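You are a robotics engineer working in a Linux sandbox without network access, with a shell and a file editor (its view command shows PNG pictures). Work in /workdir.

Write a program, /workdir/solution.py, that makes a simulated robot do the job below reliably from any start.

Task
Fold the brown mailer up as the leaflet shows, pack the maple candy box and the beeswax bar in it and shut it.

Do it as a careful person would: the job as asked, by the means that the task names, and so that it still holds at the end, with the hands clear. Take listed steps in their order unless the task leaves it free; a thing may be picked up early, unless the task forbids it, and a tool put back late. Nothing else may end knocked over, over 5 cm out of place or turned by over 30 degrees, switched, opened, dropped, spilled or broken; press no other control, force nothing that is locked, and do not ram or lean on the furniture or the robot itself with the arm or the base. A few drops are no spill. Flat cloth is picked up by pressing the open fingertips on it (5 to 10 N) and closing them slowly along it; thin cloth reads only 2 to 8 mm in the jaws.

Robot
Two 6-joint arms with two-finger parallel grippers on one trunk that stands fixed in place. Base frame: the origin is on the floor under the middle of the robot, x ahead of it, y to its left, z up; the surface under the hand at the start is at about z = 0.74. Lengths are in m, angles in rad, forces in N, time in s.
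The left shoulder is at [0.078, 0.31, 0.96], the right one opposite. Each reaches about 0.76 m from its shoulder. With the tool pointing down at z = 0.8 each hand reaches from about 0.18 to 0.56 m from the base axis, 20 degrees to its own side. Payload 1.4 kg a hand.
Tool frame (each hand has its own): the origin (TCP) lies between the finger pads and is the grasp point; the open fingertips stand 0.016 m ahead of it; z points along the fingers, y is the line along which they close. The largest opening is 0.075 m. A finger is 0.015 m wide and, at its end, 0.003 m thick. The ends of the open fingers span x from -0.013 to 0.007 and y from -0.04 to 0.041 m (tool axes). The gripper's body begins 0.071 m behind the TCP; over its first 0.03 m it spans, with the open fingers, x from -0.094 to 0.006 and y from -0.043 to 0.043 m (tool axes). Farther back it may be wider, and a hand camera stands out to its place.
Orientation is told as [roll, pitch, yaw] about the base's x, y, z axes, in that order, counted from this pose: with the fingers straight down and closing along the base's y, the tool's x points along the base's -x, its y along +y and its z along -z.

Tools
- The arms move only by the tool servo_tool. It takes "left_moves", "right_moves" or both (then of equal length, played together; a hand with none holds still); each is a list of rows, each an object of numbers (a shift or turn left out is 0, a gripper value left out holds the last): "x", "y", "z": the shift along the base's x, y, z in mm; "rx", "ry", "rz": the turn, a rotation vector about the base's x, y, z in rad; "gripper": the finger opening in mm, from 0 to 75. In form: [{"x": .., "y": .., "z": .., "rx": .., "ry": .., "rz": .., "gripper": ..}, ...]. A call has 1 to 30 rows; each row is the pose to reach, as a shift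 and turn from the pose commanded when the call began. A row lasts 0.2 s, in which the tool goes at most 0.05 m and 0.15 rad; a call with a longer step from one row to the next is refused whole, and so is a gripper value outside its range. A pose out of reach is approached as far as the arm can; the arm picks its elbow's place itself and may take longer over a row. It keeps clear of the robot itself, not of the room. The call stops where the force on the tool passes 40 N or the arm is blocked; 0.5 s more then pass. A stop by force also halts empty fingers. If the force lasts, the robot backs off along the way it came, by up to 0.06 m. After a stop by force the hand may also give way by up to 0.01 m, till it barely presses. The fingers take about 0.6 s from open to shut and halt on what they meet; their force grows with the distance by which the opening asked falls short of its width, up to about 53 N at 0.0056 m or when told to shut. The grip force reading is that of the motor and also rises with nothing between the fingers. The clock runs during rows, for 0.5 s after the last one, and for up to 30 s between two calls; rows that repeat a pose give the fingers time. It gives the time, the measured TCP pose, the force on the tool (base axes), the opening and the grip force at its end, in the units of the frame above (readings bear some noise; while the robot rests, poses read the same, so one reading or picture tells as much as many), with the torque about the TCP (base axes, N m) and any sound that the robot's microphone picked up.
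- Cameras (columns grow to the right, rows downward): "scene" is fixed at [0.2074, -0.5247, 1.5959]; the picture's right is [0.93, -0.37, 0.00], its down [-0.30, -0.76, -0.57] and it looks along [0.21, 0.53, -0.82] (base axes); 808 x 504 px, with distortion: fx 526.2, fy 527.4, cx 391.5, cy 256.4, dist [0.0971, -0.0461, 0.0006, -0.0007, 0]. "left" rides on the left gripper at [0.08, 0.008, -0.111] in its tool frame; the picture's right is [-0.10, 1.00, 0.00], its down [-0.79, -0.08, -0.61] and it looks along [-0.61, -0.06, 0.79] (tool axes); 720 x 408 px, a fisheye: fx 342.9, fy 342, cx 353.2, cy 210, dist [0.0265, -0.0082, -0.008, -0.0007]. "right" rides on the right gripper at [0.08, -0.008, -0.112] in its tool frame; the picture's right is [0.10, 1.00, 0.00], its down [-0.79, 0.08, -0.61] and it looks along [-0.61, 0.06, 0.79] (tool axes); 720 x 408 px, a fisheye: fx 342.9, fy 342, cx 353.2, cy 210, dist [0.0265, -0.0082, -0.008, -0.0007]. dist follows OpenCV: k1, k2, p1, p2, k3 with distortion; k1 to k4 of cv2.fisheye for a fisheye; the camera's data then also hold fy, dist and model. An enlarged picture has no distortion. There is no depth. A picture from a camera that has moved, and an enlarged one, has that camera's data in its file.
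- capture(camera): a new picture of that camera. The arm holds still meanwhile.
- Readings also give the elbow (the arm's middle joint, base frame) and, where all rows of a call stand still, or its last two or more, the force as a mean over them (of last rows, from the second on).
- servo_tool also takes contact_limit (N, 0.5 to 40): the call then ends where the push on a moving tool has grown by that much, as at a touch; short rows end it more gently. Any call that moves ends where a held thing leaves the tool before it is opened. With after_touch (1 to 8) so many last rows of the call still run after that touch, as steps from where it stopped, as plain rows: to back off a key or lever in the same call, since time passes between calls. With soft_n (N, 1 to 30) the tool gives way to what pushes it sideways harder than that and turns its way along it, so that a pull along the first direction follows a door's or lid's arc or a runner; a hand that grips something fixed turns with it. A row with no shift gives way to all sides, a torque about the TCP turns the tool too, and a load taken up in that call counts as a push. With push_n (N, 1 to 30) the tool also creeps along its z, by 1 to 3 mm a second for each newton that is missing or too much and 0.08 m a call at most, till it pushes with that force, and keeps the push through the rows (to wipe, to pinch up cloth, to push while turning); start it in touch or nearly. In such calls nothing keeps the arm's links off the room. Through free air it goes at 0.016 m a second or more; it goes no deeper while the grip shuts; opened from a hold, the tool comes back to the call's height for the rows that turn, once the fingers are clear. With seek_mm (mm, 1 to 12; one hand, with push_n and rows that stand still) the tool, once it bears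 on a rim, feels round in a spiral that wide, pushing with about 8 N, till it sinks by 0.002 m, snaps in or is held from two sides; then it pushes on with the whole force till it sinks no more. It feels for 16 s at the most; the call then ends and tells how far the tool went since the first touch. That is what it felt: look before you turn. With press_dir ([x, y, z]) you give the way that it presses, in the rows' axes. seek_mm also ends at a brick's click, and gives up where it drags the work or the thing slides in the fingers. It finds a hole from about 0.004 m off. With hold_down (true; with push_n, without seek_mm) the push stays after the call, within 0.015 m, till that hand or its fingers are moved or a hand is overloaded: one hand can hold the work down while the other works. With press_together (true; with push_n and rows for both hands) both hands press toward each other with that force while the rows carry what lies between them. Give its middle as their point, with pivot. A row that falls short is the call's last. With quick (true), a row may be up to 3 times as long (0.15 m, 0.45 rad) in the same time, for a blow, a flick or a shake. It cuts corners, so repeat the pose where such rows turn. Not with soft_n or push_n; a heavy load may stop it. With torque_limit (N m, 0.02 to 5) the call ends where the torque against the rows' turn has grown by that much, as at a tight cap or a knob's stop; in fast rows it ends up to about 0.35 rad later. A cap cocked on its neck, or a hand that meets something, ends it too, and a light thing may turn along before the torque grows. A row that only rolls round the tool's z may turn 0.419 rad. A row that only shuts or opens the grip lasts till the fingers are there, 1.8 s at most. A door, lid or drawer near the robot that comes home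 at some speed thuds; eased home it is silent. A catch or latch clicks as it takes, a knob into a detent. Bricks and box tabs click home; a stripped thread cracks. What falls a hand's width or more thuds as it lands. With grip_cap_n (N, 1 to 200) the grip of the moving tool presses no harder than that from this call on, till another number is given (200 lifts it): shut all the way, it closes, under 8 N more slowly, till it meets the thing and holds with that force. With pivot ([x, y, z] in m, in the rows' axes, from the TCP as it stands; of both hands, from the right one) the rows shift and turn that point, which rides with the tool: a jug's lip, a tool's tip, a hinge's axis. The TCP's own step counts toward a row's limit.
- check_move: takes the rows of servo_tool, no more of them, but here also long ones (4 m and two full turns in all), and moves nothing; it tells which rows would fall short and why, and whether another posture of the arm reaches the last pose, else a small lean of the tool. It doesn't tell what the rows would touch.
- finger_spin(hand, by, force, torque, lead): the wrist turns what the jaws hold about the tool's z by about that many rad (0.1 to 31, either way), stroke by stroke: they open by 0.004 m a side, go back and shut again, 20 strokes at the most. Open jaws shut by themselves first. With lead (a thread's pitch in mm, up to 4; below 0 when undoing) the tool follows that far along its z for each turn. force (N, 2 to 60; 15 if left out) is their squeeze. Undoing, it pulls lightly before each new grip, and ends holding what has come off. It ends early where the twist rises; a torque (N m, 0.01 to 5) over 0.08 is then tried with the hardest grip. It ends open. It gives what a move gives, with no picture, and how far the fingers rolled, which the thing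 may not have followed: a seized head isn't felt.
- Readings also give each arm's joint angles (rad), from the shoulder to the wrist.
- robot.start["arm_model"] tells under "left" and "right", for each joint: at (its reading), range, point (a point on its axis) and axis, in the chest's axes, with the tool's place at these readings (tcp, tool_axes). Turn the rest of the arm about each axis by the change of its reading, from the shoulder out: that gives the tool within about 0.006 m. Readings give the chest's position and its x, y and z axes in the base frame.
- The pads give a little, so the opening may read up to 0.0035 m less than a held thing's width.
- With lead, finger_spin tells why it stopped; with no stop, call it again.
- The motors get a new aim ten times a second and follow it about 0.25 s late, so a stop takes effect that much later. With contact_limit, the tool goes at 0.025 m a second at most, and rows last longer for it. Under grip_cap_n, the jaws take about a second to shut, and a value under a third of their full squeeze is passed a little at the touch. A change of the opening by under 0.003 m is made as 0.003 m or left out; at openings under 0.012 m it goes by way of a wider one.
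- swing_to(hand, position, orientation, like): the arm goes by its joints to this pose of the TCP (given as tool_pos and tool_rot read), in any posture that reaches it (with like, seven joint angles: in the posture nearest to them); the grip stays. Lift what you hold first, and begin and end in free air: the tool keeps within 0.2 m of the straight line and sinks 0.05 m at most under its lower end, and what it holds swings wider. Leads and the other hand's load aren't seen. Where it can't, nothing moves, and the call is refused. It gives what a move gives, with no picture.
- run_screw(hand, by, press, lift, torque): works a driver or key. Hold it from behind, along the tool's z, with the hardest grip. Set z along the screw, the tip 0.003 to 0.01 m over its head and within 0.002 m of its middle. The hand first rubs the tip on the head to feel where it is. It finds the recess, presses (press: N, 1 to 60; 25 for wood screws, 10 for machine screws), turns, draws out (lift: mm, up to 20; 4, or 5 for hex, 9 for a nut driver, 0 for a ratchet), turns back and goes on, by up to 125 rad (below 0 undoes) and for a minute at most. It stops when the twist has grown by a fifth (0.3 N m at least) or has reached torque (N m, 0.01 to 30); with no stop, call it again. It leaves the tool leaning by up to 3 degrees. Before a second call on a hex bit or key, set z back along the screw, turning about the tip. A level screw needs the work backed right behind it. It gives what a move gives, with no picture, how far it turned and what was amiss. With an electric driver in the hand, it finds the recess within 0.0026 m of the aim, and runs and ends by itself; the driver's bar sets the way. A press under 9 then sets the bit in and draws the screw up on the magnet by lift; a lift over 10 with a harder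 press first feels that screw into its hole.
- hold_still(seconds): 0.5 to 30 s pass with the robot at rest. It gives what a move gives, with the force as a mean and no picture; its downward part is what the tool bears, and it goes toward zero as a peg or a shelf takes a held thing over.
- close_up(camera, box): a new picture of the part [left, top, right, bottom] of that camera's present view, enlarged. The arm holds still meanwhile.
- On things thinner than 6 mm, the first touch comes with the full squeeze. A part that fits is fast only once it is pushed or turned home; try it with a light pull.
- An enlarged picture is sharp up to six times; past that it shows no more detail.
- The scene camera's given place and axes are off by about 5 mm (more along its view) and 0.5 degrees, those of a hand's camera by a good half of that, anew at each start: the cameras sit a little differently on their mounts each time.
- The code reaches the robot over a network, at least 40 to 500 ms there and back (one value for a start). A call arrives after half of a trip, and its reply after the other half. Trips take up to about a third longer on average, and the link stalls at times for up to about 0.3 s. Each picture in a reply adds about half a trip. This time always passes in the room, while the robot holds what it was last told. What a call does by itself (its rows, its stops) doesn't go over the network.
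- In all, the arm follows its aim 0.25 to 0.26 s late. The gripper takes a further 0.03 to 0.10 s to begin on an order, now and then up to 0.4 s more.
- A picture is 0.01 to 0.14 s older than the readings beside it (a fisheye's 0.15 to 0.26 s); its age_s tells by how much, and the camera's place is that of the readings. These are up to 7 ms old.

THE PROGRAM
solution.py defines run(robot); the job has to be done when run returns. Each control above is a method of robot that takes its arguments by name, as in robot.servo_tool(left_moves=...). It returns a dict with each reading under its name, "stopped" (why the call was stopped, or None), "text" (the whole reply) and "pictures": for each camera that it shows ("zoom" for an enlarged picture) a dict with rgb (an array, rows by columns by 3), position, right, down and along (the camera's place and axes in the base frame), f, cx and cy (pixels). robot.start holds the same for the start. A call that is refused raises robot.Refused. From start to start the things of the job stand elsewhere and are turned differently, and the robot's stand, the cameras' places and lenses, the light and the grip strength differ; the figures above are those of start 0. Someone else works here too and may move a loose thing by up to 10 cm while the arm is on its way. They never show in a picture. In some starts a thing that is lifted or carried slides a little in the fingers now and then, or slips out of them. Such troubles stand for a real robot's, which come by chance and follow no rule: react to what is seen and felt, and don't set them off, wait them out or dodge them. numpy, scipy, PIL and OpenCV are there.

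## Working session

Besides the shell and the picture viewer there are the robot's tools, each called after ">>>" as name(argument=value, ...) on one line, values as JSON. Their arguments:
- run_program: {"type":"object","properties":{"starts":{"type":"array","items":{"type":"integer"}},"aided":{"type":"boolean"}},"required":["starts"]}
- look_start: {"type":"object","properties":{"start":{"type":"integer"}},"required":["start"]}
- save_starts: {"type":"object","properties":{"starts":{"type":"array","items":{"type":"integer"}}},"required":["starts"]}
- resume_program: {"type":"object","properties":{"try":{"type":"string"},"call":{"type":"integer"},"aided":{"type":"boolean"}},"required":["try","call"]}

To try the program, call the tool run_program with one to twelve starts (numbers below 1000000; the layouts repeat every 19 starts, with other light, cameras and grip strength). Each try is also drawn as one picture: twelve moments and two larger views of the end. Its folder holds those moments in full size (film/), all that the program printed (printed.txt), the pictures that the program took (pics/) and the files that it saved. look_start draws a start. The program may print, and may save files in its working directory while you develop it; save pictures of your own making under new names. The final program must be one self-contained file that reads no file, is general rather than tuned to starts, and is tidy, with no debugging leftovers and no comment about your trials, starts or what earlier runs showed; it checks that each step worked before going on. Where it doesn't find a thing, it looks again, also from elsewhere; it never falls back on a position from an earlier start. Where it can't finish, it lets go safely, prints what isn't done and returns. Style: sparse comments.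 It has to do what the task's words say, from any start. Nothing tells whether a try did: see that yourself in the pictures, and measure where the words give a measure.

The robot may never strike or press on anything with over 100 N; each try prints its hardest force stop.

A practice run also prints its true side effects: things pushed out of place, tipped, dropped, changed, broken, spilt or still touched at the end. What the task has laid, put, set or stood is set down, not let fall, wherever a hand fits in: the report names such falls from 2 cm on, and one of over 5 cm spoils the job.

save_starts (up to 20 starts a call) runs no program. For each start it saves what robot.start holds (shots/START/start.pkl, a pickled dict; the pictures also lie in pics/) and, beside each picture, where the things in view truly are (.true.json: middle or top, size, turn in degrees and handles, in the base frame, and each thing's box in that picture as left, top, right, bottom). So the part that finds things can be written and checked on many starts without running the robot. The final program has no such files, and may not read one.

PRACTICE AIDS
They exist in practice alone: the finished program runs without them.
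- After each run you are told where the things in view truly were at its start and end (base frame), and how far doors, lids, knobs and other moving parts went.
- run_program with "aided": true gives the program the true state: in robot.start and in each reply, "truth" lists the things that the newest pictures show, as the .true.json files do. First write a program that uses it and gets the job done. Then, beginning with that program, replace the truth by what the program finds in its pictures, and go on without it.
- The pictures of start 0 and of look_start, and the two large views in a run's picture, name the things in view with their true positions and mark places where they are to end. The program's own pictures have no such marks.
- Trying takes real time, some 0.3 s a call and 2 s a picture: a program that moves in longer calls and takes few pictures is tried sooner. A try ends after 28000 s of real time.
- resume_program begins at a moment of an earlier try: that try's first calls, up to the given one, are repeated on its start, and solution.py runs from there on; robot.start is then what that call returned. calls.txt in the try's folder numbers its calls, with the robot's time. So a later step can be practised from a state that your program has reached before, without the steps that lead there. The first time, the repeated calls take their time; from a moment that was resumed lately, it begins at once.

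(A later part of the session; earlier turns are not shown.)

View /workdir/dev/m0.png

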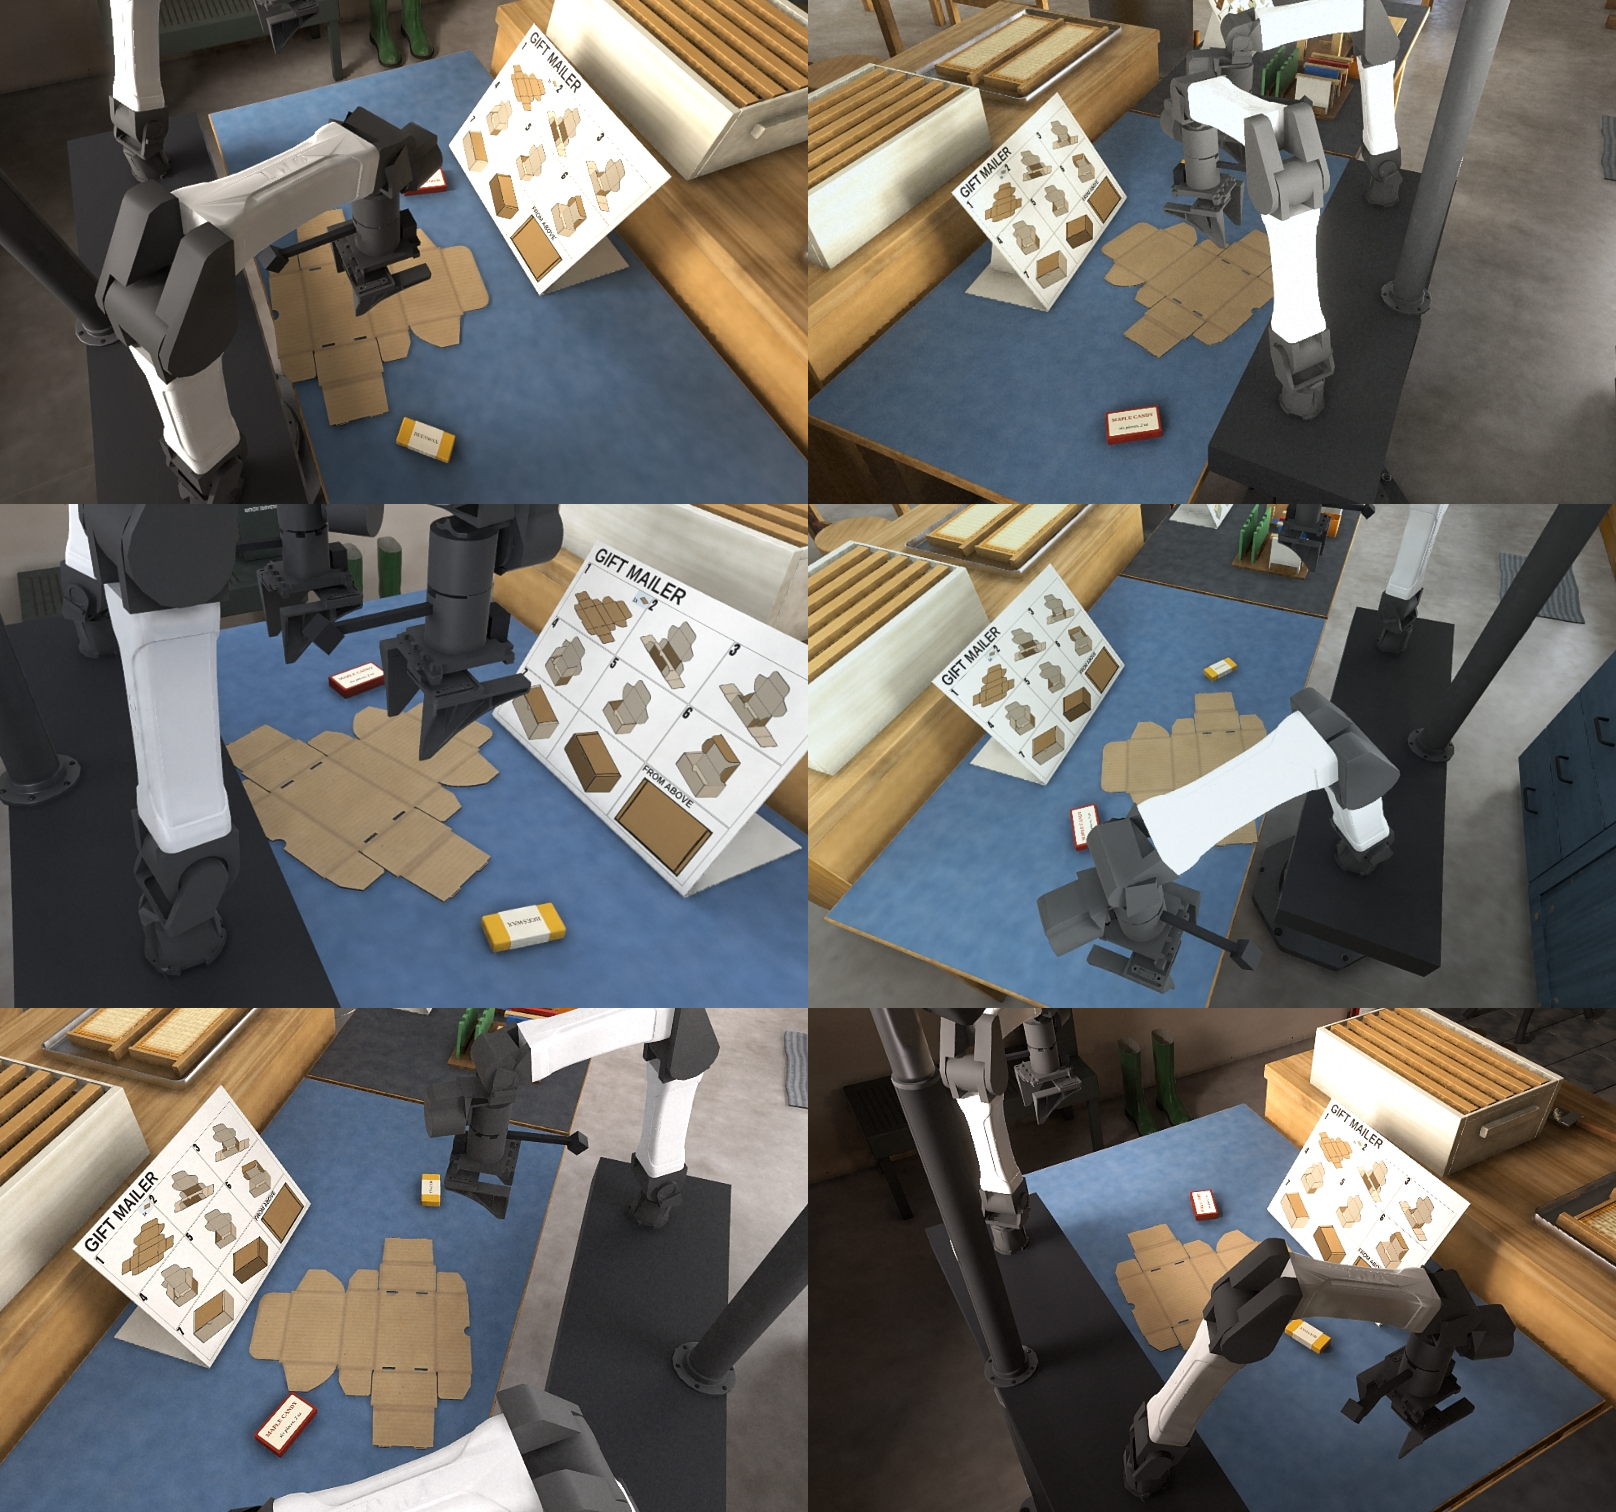

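View /workdir/dev/m1.png

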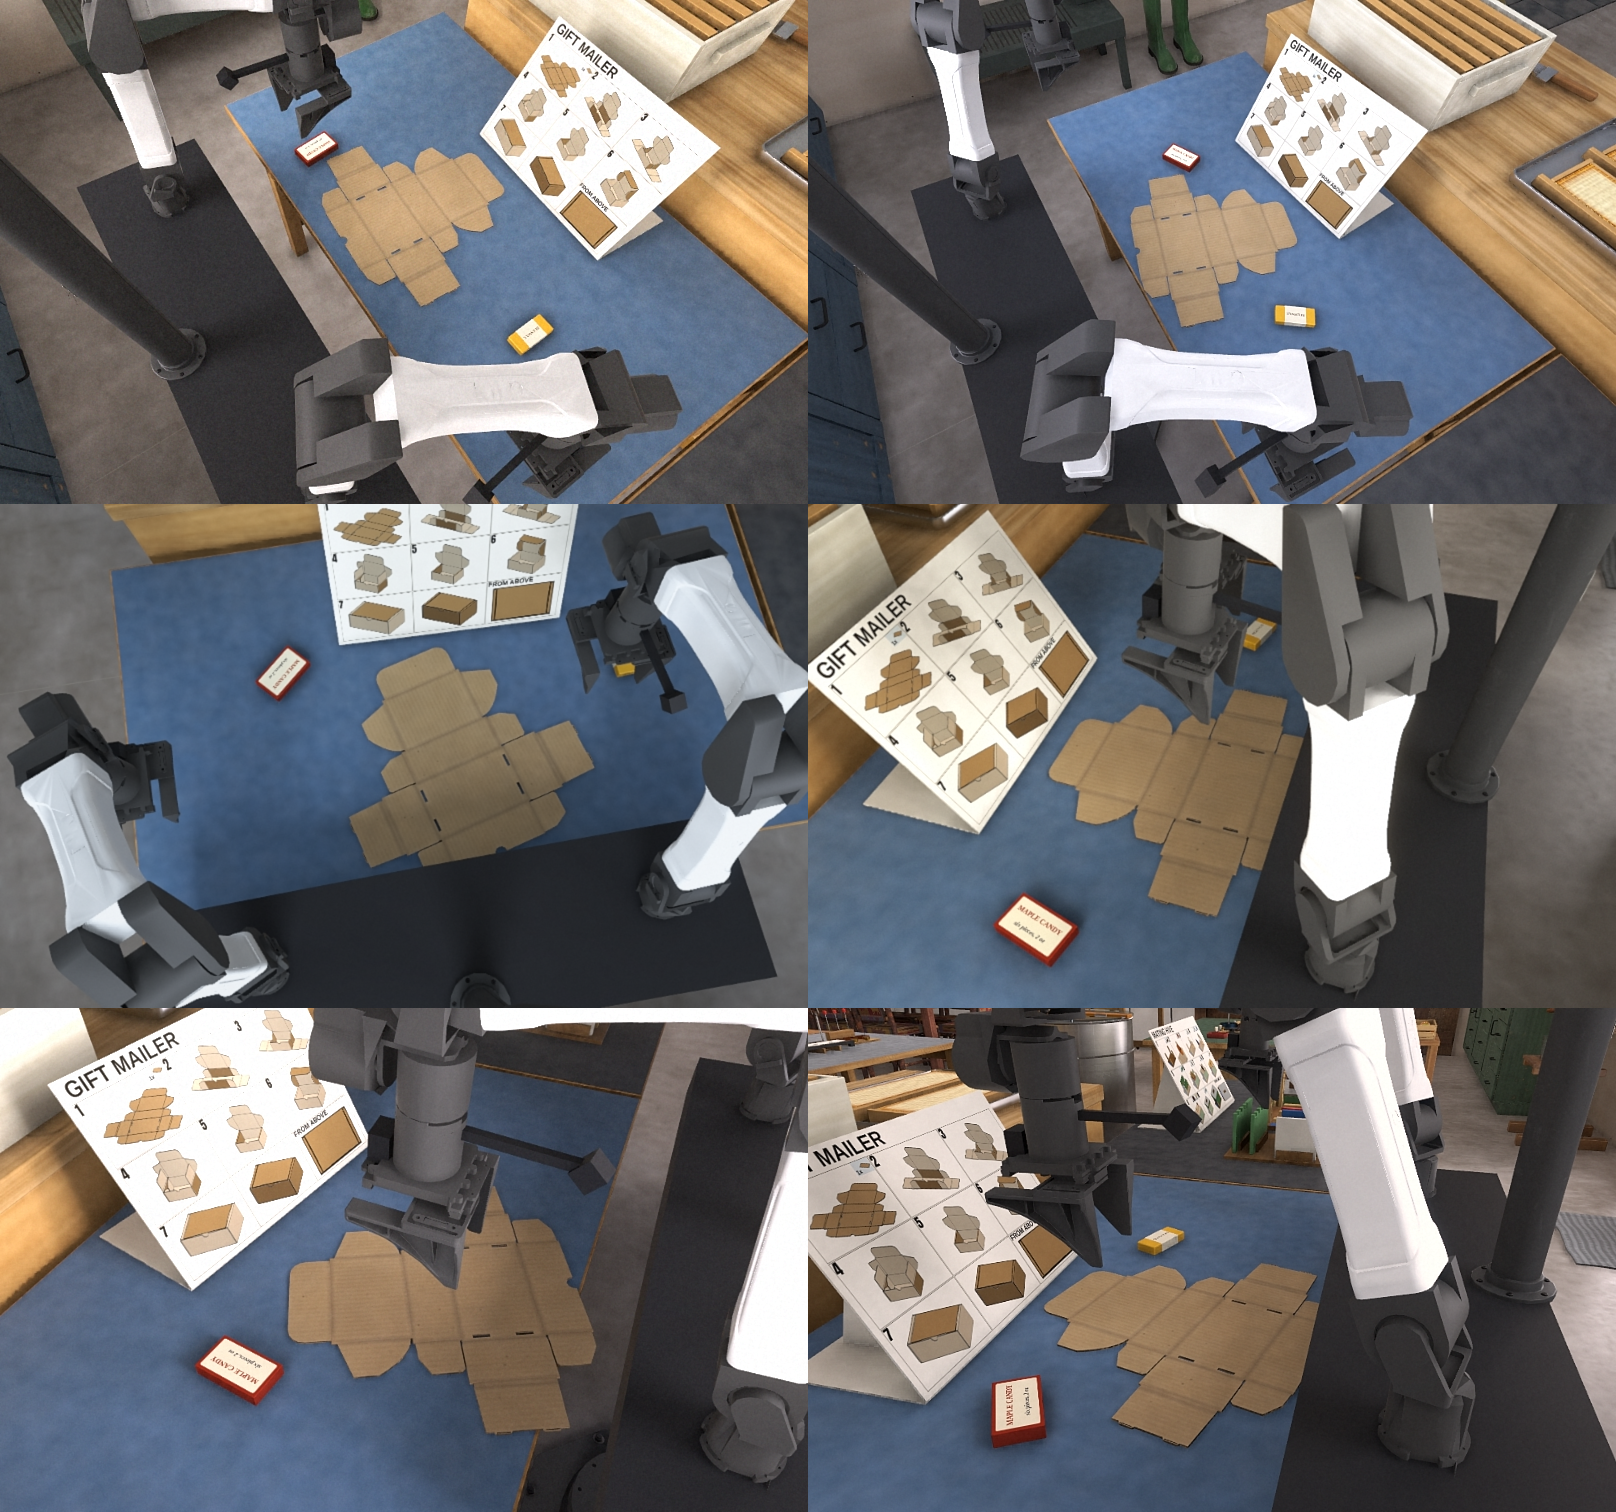

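View /workdir/dev/m2.png

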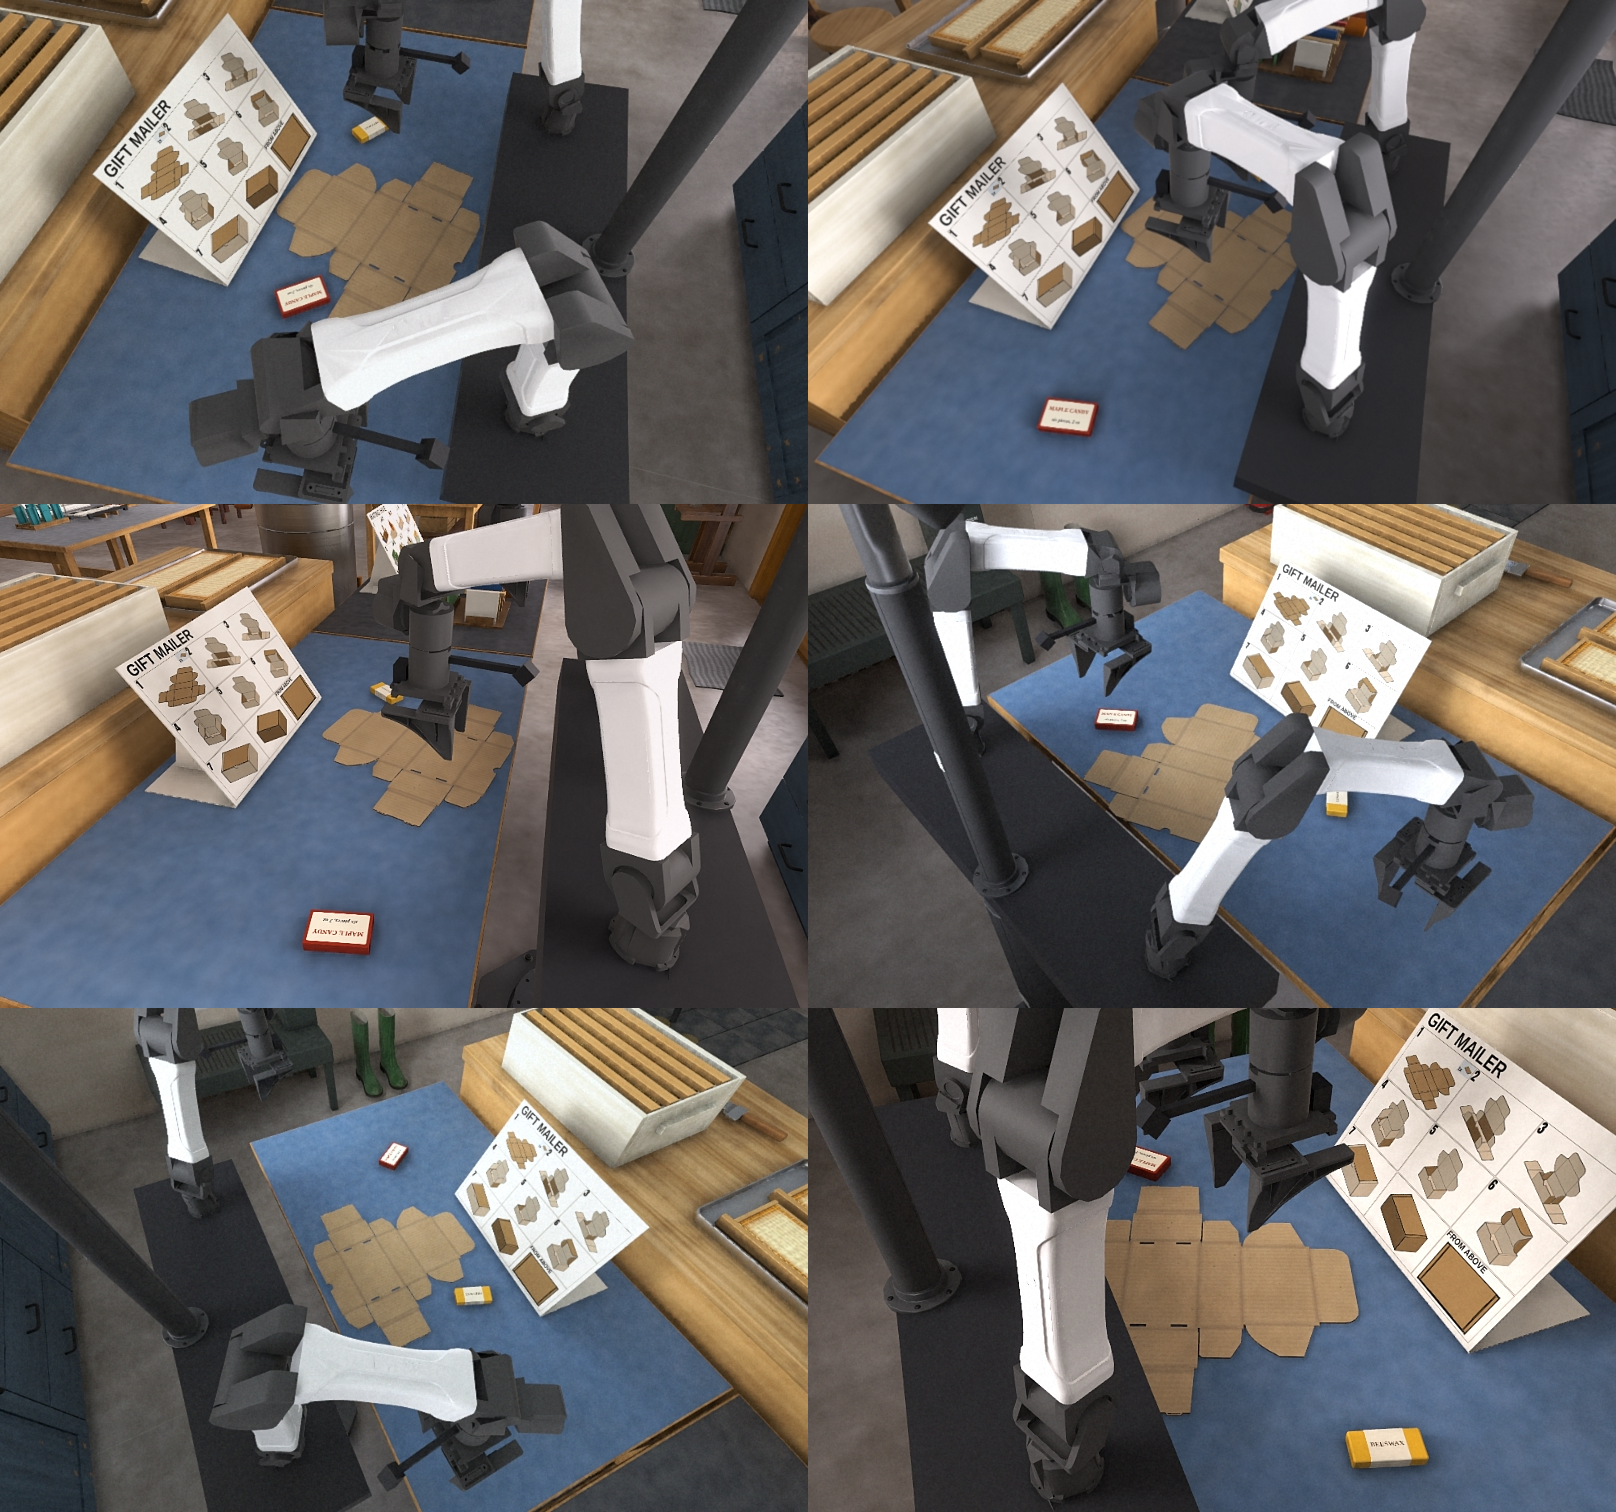

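```bash
cd /workdir && python3 -c "
import json,pickle
names=set()
for s in range(19):
    T={}
    for c in ['scene','left','right']:
        for t in json.load(open(f'shots/{s}/pics/000_{c}.true.json'))['things']:
            T[t['name']]=t; names.add(t['name'])
    d=pickle.load(open(f'shots/{s}/start.pkl','rb'))
    print(s,' | '.join(f\"{n[:8]} {T[n]['centre']} {T[n]['size']} {T[n]['yaw']}\" for n in T if 'size' in T[n] and 'centre' in T[n]))
    print('    ',d['left_tool_pos'],d['right_tool_pos'],d['pictures']['scene']['position'],d['pictures']['scene']['f'],d['chest position'])
print(names)
"
```

```text
0 brown ma [0.299, -0.036, 0.741] [0.176, 0.108, 0.003] -99.0 | maple ca [0.567, 0.174, 0.749] [0.092, 0.054, 0.018] 167.0 | beeswax  [0.351, -0.324, 0.748] [0.086, 0.04, 0.017] -42.0
     [0.3536, 0.4842, 0.9532] [0.2987, -0.1473, 0.9738] [ 0.2074 -0.5247  1.5959] 526.2 [-0.0001, 0.0, 0.9601]
1 brown ma [0.337, -0.004, 0.741] [0.176, 0.108, 0.003] -107.0 | maple ca [0.325, 0.377, 0.749] [0.092, 0.054, 0.018] -147.0 | beeswax  [0.572, -0.384, 0.748] [0.086, 0.04, 0.017] -78.0
     [0.2563, 0.091, 1.0024] [0.3024, -0.1374, 1.001] [-0.0603  0.9534  1.7018] 666.5 [-0.0001, -0.0001, 0.9598]
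2 brown ma [0.301, -0.056, 0.741] [0.176, 0.108, 0.003] -66.0 | maple ca [0.441, 0.218, 0.749] [0.092, 0.054, 0.018] 11.0 | beeswax  [0.406, -0.349, 0.748] [0.086, 0.04, 0.017] 169.0
     [0.2684, 0.0479, 0.9514] [0.3136, -0.238, 0.9855] [ 0.0678 -0.7286  1.3751] 676.9 [-0.0, -0.0, 0.9599]
3 brown ma [0.364, 0.088, 0.741] [0.176, 0.108, 0.003] -66.0 | maple ca [0.574, 0.357, 0.749] [0.092, 0.054, 0.018] -54.0 | beeswax  [0.463, -0.2, 0.748] [0.086, 0.04, 0.017] -125.0 | end wall [0.415, -0.73, 0.798] [0.009, 0.101, 0.1] -90.0 | comb fra [0.415, -0.77, 0.792] [0.018, 0.129, 0.088] -90.0 | entrance [0.415, -0.81, 0.798] [0.009, 0.101, 0.1] -90.0
     [0.2759, 0.5728, 0.9498] [0.2923, -0.4204, 0.9749] [0.1929 0.7225 1.5924] 458.8 [0.0001, 0.0001, 0.9602]
4 brown ma [0.419, 0.02, 0.741] [0.176, 0.108, 0.003] -72.0 | maple ca [0.542, 0.26, 0.749] [0.092, 0.054, 0.018] -105.0 | beeswax  [0.485, -0.336, 0.748] [0.086, 0.04, 0.017] 107.0
     [0.3262, 0.5201, 0.9529] [0.3042, -0.1364, 0.9767] [0.2411 0.5792 1.6625] 595.6 [-0.0, -0.0, 0.9601]
5 brown ma [0.343, 0.1, 0.741] [0.176, 0.108, 0.003] -97.0 | maple ca [0.53, 0.317, 0.749] [0.092, 0.054, 0.018] 69.0 | beeswax  [0.499, -0.14, 0.748] [0.086, 0.04, 0.017] 108.0 | end wall [0.365, -0.73, 0.798] [0.009, 0.101, 0.1] -90.0 | comb fra [0.365, -0.85, 0.792] [0.018, 0.129, 0.088] -90.0 | entrance [0.365, -0.81, 0.798] [0.009, 0.101, 0.1] -90.0 | notched  [0.52, -0.83, 0.798] [0.191, 0.009, 0.1] -90.0 | hive par [0.415, -0.83, 0.755] [0.244, 0.25, 0.03] -90.0
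     [0.2163, 0.4995, 1.0177] [0.3675, -0.457, 0.9491] [-0.1309 -0.7857  1.8181] 676.9 [0.0, -0.0, 0.9601]
6 brown ma [0.441, 0.099, 0.741] [0.176, 0.108, 0.003] -94.0 | maple ca [0.404, 0.36, 0.749] [0.092, 0.054, 0.018] -173.0 | beeswax  [0.523, -0.285, 0.748] [0.086, 0.04, 0.017] -178.0
     [0.3186, 0.2332, 1.0055] [0.2833, -0.4259, 0.9706] [ 0.0916 -0.4203  1.6885] 498.5 [-0.0001, 0.0001, 0.9599]
7 brown ma [0.423, 0.083, 0.741] [0.176, 0.108, 0.003] -106.0 | maple ca [0.553, 0.333, 0.749] [0.092, 0.054, 0.018] -62.0 | beeswax  [0.546, -0.216, 0.748] [0.086, 0.04, 0.017] 145.0 | end wall [0.465, -0.73, 0.798] [0.009, 0.101, 0.1] -90.0 | comb fra [0.465, -0.77, 0.792] [0.018, 0.129, 0.088] -90.0
     [0.2879, 0.5615, 0.9516] [0.283, -0.4299, 0.9701] [ 0.1552 -0.4856  1.6604] 444.2 [0.0001, -0.0002, 0.96]
8 brown ma [0.282, -0.075, 0.741] [0.176, 0.108, 0.003] -76.0 | maple ca [0.562, 0.224, 0.749] [0.092, 0.054, 0.018] 131.0 | beeswax  [0.49, -0.401, 0.748] [0.086, 0.04, 0.017] -177.0 | leaflet [0.687, -0.101, 0.873] [0.42, 0.193, 0.265] -93.0
     [0.2916, 0.4186, 0.9479] [0.3764, -0.2813, 0.9498] [0.1116 0.1093 1.8321] 617.3 [-0.0001, -0.0002, 0.96]
9 brown ma [0.265, 0.017, 0.741] [0.176, 0.108, 0.003] -89.0 | maple ca [0.424, 0.327, 0.749] [0.092, 0.054, 0.018] 166.0 | beeswax  [0.322, -0.367, 0.748] [0.086, 0.04, 0.017] -105.0
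     [0.2573, 0.0925, 1.0] [0.3104, -0.1152, 0.9503] [0.0979 0.6157 1.474 ] 615.9 [-0.0, -0.0001, 0.96]
10 brown ma [0.346, 0.096, 0.741] [0.176, 0.108, 0.003] -62.0 | maple ca [0.588, 0.351, 0.749] [0.092, 0.054, 0.018] -8.0 | beeswax  [0.533, -0.132, 0.748] [0.086, 0.04, 0.017] -61.0 | end wall [0.415, -0.68, 0.798] [0.009, 0.101, 0.1] -90.0 | comb fra [0.415, -0.72, 0.792] [0.018, 0.129, 0.088] -90.0
     [0.3398, 0.2871, 0.9932] [0.295, -0.4138, 0.948] [0.2248 0.7093 1.4139] 649.7 [0.0001, -0.0002, 0.9601]
11 brown ma [0.279, 0.023, 0.741] [0.176, 0.108, 0.003] -101.0 | maple ca [0.473, 0.249, 0.749] [0.092, 0.054, 0.018] -58.0 | beeswax  [0.47, -0.228, 0.748] [0.086, 0.04, 0.017] 70.0 | end wall [0.315, -0.78, 0.798] [0.009, 0.101, 0.1] -90.0 | comb fra [0.315, -0.82, 0.792] [0.018, 0.129, 0.088] -90.0
     [0.3729, 0.1922, 0.9497] [0.3361, -0.5081, 0.9523] [0.1272 0.724  1.209 ] 629.3 [0.0001, 0.0, 0.96]
12 brown ma [0.307, -0.023, 0.741] [0.176, 0.108, 0.003] -106.0 | maple ca [0.472, 0.144, 0.749] [0.092, 0.054, 0.018] 35.0 | beeswax  [0.451, -0.308, 0.748] [0.086, 0.04, 0.017] 50.0
     [0.28, 0.4352, 0.9711] [0.3533, -0.1716, 0.9497] [0.2004 0.5602 1.6416] 533.2 [-0.0001, 0.0001, 0.96]
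13 brown ma [0.307, 0.001, 0.741] [0.176, 0.108, 0.003] -107.0 | maple ca [0.47, 0.418, 0.749] [0.092, 0.054, 0.018] -167.0 | beeswax  [0.315, -0.326, 0.748] [0.086, 0.04, 0.017] 56.0
     [0.3017, 0.1411, 1.0034] [0.3105, -0.1139, 0.9502] [0.1521 0.6068 1.6018] 478.9 [-0.0002, 0.0, 0.96]
14 brown ma [0.37, -0.143, 0.741] [0.176, 0.108, 0.003] -102.0 | maple ca [0.425, 0.321, 0.749] [0.092, 0.054, 0.018] 12.0 | beeswax  [0.567, -0.353, 0.748] [0.086, 0.04, 0.017] -33.0 | end wall [0.415, -0.88, 0.798] [0.009, 0.101, 0.1] -90.0
     [0.3183, 0.0882, 0.9504] [0.2707, -0.5764, 0.9524] [0.2248 0.6977 1.364 ] 493.0 [0.0001, -0.0001, 0.9601]
15 brown ma [0.373, 0.007, 0.741] [0.176, 0.108, 0.003] -64.0 | maple ca [0.398, 0.278, 0.749] [0.092, 0.054, 0.018] -48.0 | beeswax  [0.582, -0.221, 0.748] [0.086, 0.04, 0.017] -141.0 | end wall [0.415, -0.83, 0.798] [0.009, 0.101, 0.1] -90.0
     [0.288, 0.1679, 0.9882] [0.3326, -0.5133, 0.9506] [-0.2586 -0.7114  1.8007] 676.9 [0.0002, -0.0001, 0.9601]
16 brown ma [0.371, 0.026, 0.741] [0.176, 0.108, 0.003] -89.0 | maple ca [0.602, 0.358, 0.749] [0.092, 0.054, 0.018] 35.0 | beeswax  [0.559, -0.158, 0.748] [0.086, 0.04, 0.017] 157.0 | end wall [0.415, -0.78, 0.798] [0.009, 0.101, 0.1] -90.0 | comb fra [0.415, -0.82, 0.792] [0.018, 0.129, 0.088] -90.0
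     [0.2969, 0.5547, 0.9499] [0.2821, -0.439, 0.9474] [ 0.1684 -0.5095  1.6572] 421.4 [0.0, 0.0, 0.9601]
17 brown ma [0.255, 0.002, 0.741] [0.176, 0.108, 0.003] -113.0 | maple ca [0.313, 0.281, 0.749] [0.092, 0.054, 0.018] 131.0 | beeswax  [0.41, -0.349, 0.748] [0.086, 0.04, 0.017] -18.0
     [0.2612, 0.081, 0.9894] [0.2899, -0.1641, 1.0234] [ 0.0691 -0.6517  1.472 ] 676.9 [0.0002, 0.0, 0.9601]
18 brown ma [0.243, -0.047, 0.741] [0.176, 0.108, 0.003] -120.0 | maple ca [0.542, 0.247, 0.749] [0.092, 0.054, 0.018] -99.0 | beeswax  [0.473, -0.316, 0.748] [0.086, 0.04, 0.017] -106.0 | end wall [0.315, -0.83, 0.798] [0.009, 0.101, 0.1] -90.0
     [0.3217, 0.0783, 0.9526] [0.296, -0.554, 0.9518] [-0.451  -0.8031  2.2809] 676.9 [0.0, -0.0001, 0.96]
{'brown mailer back wall', 'brown mailer left back ear', 'brown mailer left inner wall', 'hive parts stand', 'brown mailer left lid wing', 'brown mailer left wall top', 'end wall', 'brown mailer right back ear', 'brown mailer right lid wing', 'entrance wall', 'brown mailer right front ear', 'comb frame', 'brown mailer inside', 'brown mailer tuck flap', 'notched hive wall', 'beeswax bar', 'brown mailer lid', 'brown mailer right outer wall', 'maple candy box', 'brown mailer right wall top', 'brown mailer left front ear', 'brown mailer right inner wall', 'brown mailer left outer wall', 'brown mailer front wall', 'brown mailer', 'leaflet'}
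```

```bash
cd /workdir && cat > solution.py <<'EOF'
import numpy as np
def run(robot):
    print(dir(robot))
    r=robot.close_up(camera='scene',box=[490,30,808,230]); print(r['text']); print(r.keys(), {k:v for k,v in r['pictures']['zoom'].items() if k!='rgb'}, r['pictures']['zoom']['rgb'].shape)
    robot.close_up(camera='scene',box=[490,170,808,400])
    robot.close_up(camera='scene',box=[560,70,720,200])
    robot.close_up(camera='scene',box=[660,150,808,310])
    robot.close_up(camera='scene',box=[500,120,670,250])
    robot.close_up(camera='scene',box=[240,0,570,270])
    r=robot.servo_tool(left_moves=[{'y':40*i} for i in range(1,9)],right_moves=[{'y':-30*i} for i in range(1,9)])
    print(r['text'], r.keys(), r['pictures'].keys())
    r=robot.capture(camera='scene')
    print(r['text'], r.keys(), r['pictures'].keys())
    robot.close_up(camera='scene',box=[200,190,520,410])
    r=robot.check_move(left_moves=[{'y':-900}])
    print(r['text'], r.keys())
    r=robot.hold_still(seconds=1)
    print(r['text'], r.keys())
EOF
```

```text
(no output)
```

>>> run_program(starts=[2], aided=true)

```text
start 2: the program ran to its end; ended at 6 s after 11 calls; force stops 0; side effects: none; picture: runs/002_start2/film.png
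truly, at the start (base frame, m): brown mailer middle [0.301, -0.056, 0.741], turned -66.0 degrees; maple candy box middle [0.441, 0.218, 0.749], turned 11.0 degrees; brown mailer inside top [0.304, -0.054, 0.743], turned -66.0 degrees; beeswax bar middle [0.406, -0.349, 0.748], turned 169.0 degrees; brown mailer left outer wall middle [0.252, 0.054, 0.741], turned to -0.0 degrees (shut 90.0, open 0.0); brown mailer left wall top middle [0.238, 0.086, 0.741], turned to 0.0 degrees (shut 90.0, open 0.0); brown mailer left back ear middle [0.334, 0.077, 0.741], turned to 0.0 degrees (shut 90.0, open 0.0); brown mailer left inner wall middle [0.225, 0.117, 0.741], turned to 0.0 degrees (shut 90.0, open 0.0); brown mailer left front ear middle [0.18, 0.01, 0.741], turned to -0.0 degrees (shut 90.0, open 0.0); brown mailer back wall middle [0.379, -0.021, 0.741], turned to -0.0 degrees (shut 90.0, open 0.0); brown mailer right wall top middle [0.363, -0.198, 0.741], turned to 0.0 degrees (shut 90.0, open 0.0); brown mailer right inner wall middle [0.377, -0.229, 0.741], turned to 0.0 degrees (shut 90.0, open 0.0); brown mailer right front ear middle [0.268, -0.189, 0.741], turned to -0.0 degrees (shut 90.0, open 0.0); brown mailer front wall middle [0.223, -0.09, 0.741], turned to 0.0 degrees (shut 90.0, open 0.0); brown mailer right outer wall middle [0.349, -0.166, 0.741], turned to -0.0 degrees (shut 90.0, open 0.0); brown mailer left lid wing middle [0.416, 0.104, 0.741], turned to 0.0 degrees (shut 90.0, open 0.0)
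truly, at the end (base frame, m): brown mailer middle [0.301, -0.056, 0.741], turned -66.0 degrees; maple candy box middle [0.441, 0.218, 0.749], turned 11.0 degrees; brown mailer inside top [0.304, -0.054, 0.743], turned -66.0 degrees; beeswax bar middle [0.406, -0.349, 0.748], turned 169.0 degrees; brown mailer left inner wall middle [0.225, 0.117, 0.741], turned to 0.0 degrees (shut 90.0, open 0.0); brown mailer left wall top middle [0.238, 0.086, 0.741], turned to 0.0 degrees (shut 90.0, open 0.0); brown mailer right inner wall middle [0.377, -0.229, 0.741], turned to 0.0 degrees (shut 90.0, open 0.0); brown mailer left back ear middle [0.334, 0.077, 0.741], turned to 0.0 degrees (shut 90.0, open 0.0); brown mailer left lid wing middle [0.416, 0.104, 0.741], turned to 0.0 degrees (shut 90.0, open 0.0); brown mailer right wall top middle [0.363, -0.198, 0.741], turned to 0.0 degrees (shut 90.0, open 0.0); brown mailer left outer wall middle [0.252, 0.054, 0.741], turned to -0.0 degrees (shut 90.0, open 0.0); brown mailer right front ear middle [0.268, -0.189, 0.741], turned to -0.0 degrees (shut 90.0, open 0.0); brown mailer right outer wall middle [0.349, -0.166, 0.741], turned to -0.0 degrees (shut 90.0, open 0.0); brown mailer left front ear middle [0.18, 0.01, 0.741], turned to -0.0 degrees (shut 90.0, open 0.0); brown mailer right back ear middle [0.422, -0.122, 0.741], turned to 0.0 degrees (shut 90.0, open 0.0); end wall middle [0.315, -0.88, 0.798], turned -90.0 degrees
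truly, parts that move: brown mailer left outer wall turns from 90 (shut) to 0 (open) degrees: -0 at the start, -0 to -0 on the way, -0 at the end; brown mailer left wall top turns from 90 (shut) to 0 (open) degrees: 0 at the start, 0 to 0 on the way, 0 at the end; brown mailer left back ear turns from 90 (shut) to 0 (open) degrees: 0 at the start, 0 to 0 on the way, 0 at the end; brown mailer left inner wall turns from 90 (shut) to 0 (open) degrees: 0 at the start, 0 to 0 on the way, 0 at the end; brown mailer left front ear turns from 90 (shut) to 0 (open) degrees: -0 at the start, -0 to -0 on the way, -0 at the end; brown mailer back wall turns from 90 (shut) to 0 (open) degrees: -0 at the start, -0 to -0 on the way, -0 at the end; brown mailer right wall top turns from 90 (shut) to 0 (open) degrees: 0 at the start, 0 to 0 on the way, 0 at the end; brown mailer right inner wall turns from 90 (shut) to 0 (open) degrees: 0 at the start, 0 to 0 on the way, 0 at the end
_torque: [-0.01, -0.03, -0.05]
right_finger_gap: 0.075
right_gripper_force: 0.1
right_joint angles: [-0.541, 0.284, 0.0, 1.48, 1.377, 1.573, -0.52]
right_elbow: [0.141, -0.3482, 1.2128]
left joints allow a turn about the tool's z of: [1.745, -2.443]
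right joints allow a turn about the tool's z of: [2.793, -1.571]
chest position: [-0.0, -0.0, 0.9599]
chest axes: [[1.0, 0.0, 0.0], [0.0, 1.0, 0.0], [0.0, 0.0, 1.0]] dict_keys(['stopped', 'text', 'time', 'left_tool_pos', 'left_tool_rot', 'left_wrist_force', 'left_ft_torque', 'left_finger_gap', 'left_gripper_force', 'left_joint angles', 'left_elbow', 'right_tool_pos', 'right_tool_rot', 'right_wrist_force', 'right_ft_torque', 'right_finger_gap', 'right_gripper_force', 'right_joint angles', 'right_elbow', "left joints allow a turn about the tool's z of", "right joints allow a turn about the tool's z of", 'chest position', 'chest axes', 'truth', 'pictures']) dict_keys([])
taken dict_keys(['stopped', 'text', 'taken', 'truth', 'pictures']) dict_keys(['scene'])
left hand would fall short: row 1 (row 1: joint 4 at its end (1 is at the shoulder); short by 0.441 m and 0.0 rad; no clear posture reaches the last pose from here) dict_keys(['stopped', 'text', 'left hand would fall short', 'truth', 'pictures'])
time: 5.7
left_tool_pos: [0.2617, 0.3682, 0.9501]
left_tool_rot: [0.012, 0.002, -0.004]
left_wrist_force: [-1.7, -0.2, -0.3]
left_mean force: [-1.63, -0.25, -0.79]
left_ft_torque: [0.02, 0.02, 0.02]
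left_finger_gap: 0.075
left_gripper_force: 0.1
left_joint angles: [-0.262, -0.058, 0.0, 2.002, 1.197, 1.583, -0.265]
left_elbow: [0.0651, 0.301, 1.2241]
right_tool_pos: [0.3109, -0.4775, 0.9855]
right_tool_rot: [0.002, 0.007, -0.004]
right_wrist_force: [-2.3, 0.5, -1.2]
right_mean force: [-1.87, 1.35, -1.12]
right_ft_torque: [0.0, 0.01, -0.04]
right_finger_gap: 0.075
right_gripper_force: 0.1
right_joint angles: [-0.541, 0.284, 0.0, 1.478, 1.386, 1.573, -0.538]
right_elbow: [0.141, -0.3482, 1.2128]
chest position: [-0.0, -0.0, 0.9599]
chest axes: [[1.0, 0.0, 0.0], [0.0, 1.0, 0.0], [0.0, 0.0, 1.0]] dict_keys(['stopped', 'text', 'time', 'left_tool_pos', 'left_tool_rot', 'left_wrist_force', 'left_mean force', 'left_ft_torque', 'left_finger_gap', 'left_gripper_force', 'left_joint angles', 'left_elbow', 'right_tool_pos', 'right_tool_rot', 'right_wrist_force', 'right_mean force', 'right_ft_torque', 'right_finger_gap', 'right_gripper_force', 'right_joint angles', 'right_elbow', 'chest position', 'chest axes', 'truth', 'pictures'])
```

```bash
cd /workdir && ls -R runs | head -70; cat runs/002_start2/calls.txt; head -c 2500 runs/002_start2/printed.txt
```

```text
runs:
002_start2

runs/002_start2:
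calls.txt
film
film.png
pics
printed.txt
solution.py

runs/002_start2/film:
00_0s.png
01_0s.png
02_0s.png
03_4s.png
04_4s.png
05_4s.png
06_4s.png
07_4s.png
08_4s.png
09_6s.png
10_6s.png
11_6s.png

runs/002_start2/pics:
000_left.json
000_left.png
000_right.json
000_right.png
000_scene.json
000_scene.png
001_zoom.json
001_zoom.png
002_zoom.json
002_zoom.png
003_zoom.json
003_zoom.png
004_zoom.json
004_zoom.png
005_zoom.json
005_zoom.png
006_zoom.json
006_zoom.png
008_scene.json
008_scene.png
009_zoom.json
009_zoom.png
1 0.1 s close_up
2 0.3 s close_up
3 0.5 s close_up
4 0.8 s close_up
5 0.9 s close_up
6 1.2 s close_up
7 3.5 s servo_tool
8 3.6 s capture
9 3.9 s close_up
10 4.1 s check_move
11 5.7 s hold_still
['Refused', '__class__', '__copy__', '__deepcopy__', '__delattr__', '__dict__', '__dir__', '__doc__', '__eq__', '__firstlineno__', '__format__', '__ge__', '__getattr__', '__getattribute__', '__getstate__', '__gt__', '__hash__', '__init__', '__init_subclass__', '__le__', '__lt__', '__module__', '__ne__', '__new__', '__reduce__', '__reduce_ex__', '__repr__', '__setattr__', '__sizeof__', '__static_attributes__', '__str__', '__subclasshook__', '__weakref__', '_answer', '_n', 'start']
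2.56 times; it has an f, cx and cy of its own
dict_keys(['stopped', 'text', '2.56 times; it has an f, cx and cy of its own', 'truth', 'pictures']) {'position': array([ 0.0678, -0.7286,  1.3751]), 'right': array([ 0.907 , -0.4211,  0.    ]), 'down': array([-0.2572, -0.5541, -0.7917]), 'along': array([ 0.3334,  0.7181, -0.6109]), 'f': 1734.7, 'cx': -239.4, 'cy': 572.6, 'age_s': 0.041} (507, 808, 3)
time: 3.5
left_tool_pos: [0.2617, 0.367, 0.95]
left_tool_rot: [0.016, 0.002, 0.026]
left_wrist_force: [-1.6, -1.3, -0.7]
left_ft_torque: [-0.02, 0.01, 0.03]
left_finger_gap: 0.075
left_gripper_force: 0.0
left_joint angles: [-0.26, -0.058, 0.0, 2.002, 1.197, 1.587, -0.234]
left_elbow: [0.0641, 0.301, 1.2241]
right_tool_pos: [0.3128, -0.4774, 0.985]
right_tool_rot: [-0.002, 0.0, -0.021]
right_wrist_force: [-2.1, 0.5, 0.0]
right_ft_torque: [-0.01, -0.03, -0.05]
right_finger_gap: 0.075
right_gripper_force: 0.1
right_joint angles: [-0.541, 0.284, 0.0, 1.48, 1.377, 1.573, -0.52]
right_elbow: [0.141, -0.3482, 1.2128]
left joints allow a turn about the tool's z of: [1.745, -2.443]
right joints allow a turn about the tool's z of: [2.793, -1.571]
chest position: [-0.0, -0.0, 0.9599]
chest axes: [[1.0, 0.0, 0.0], [0.0, 1.0, 0.0], [0.0, 0.0, 1.0]] dict_keys(['stopped', 'text', 'time', 'left_tool_pos', 'left_tool_rot', 'left_wrist_force', 'left_ft_torque', 'left_finger_gap', 'left_gripper_force', 'left_joint angles', 'left_elbow', 'right_tool_pos', 'right_tool_rot', 'right_wrist_force', 'right_ft_torque', 'right_finger_gap', 'right_gripper_force', 'right_joint angles', 'right_elbow', "left joints allow a turn about the tool's z of", "right joints allow a turn about the tool's z of", 'chest position', 'chest axes', 'truth', 'pictures']) dict_keys([])
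taken dict_keys(['stopped', 'text', 'taken', 'truth', 'pictures']) dict_keys(['scene'])
left hand would fall short: row 1 (row 1: joint 4 at its end (1 is at the shoulder); short by 0.441 m and 0.0 rad; no clear posture reaches the last pose from here) dic
```

```bash
cd /workdir && cat > dev/mont.py <<'EOF'
import sys
from PIL import Image
out=sys.argv[1]; nc=int(sys.argv[2]); fs=sys.argv[3:]
ims=[Image.open(f).convert('RGB') for f in fs]
w=max(i.width for i in ims);h=max(i.height for i in ims)
W=Image.new('RGB',(w*nc,h*((len(ims)+nc-1)//nc)))
for k,i in enumerate(ims): W.paste(i,((k%nc)*w,(k//nc)*h))
W.save(out)
EOF
P=runs/002_start2/pics; python3 dev/mont.py dev/a.png 2 $P/00[1-6]_zoom.png
```

```text
(no output)
```

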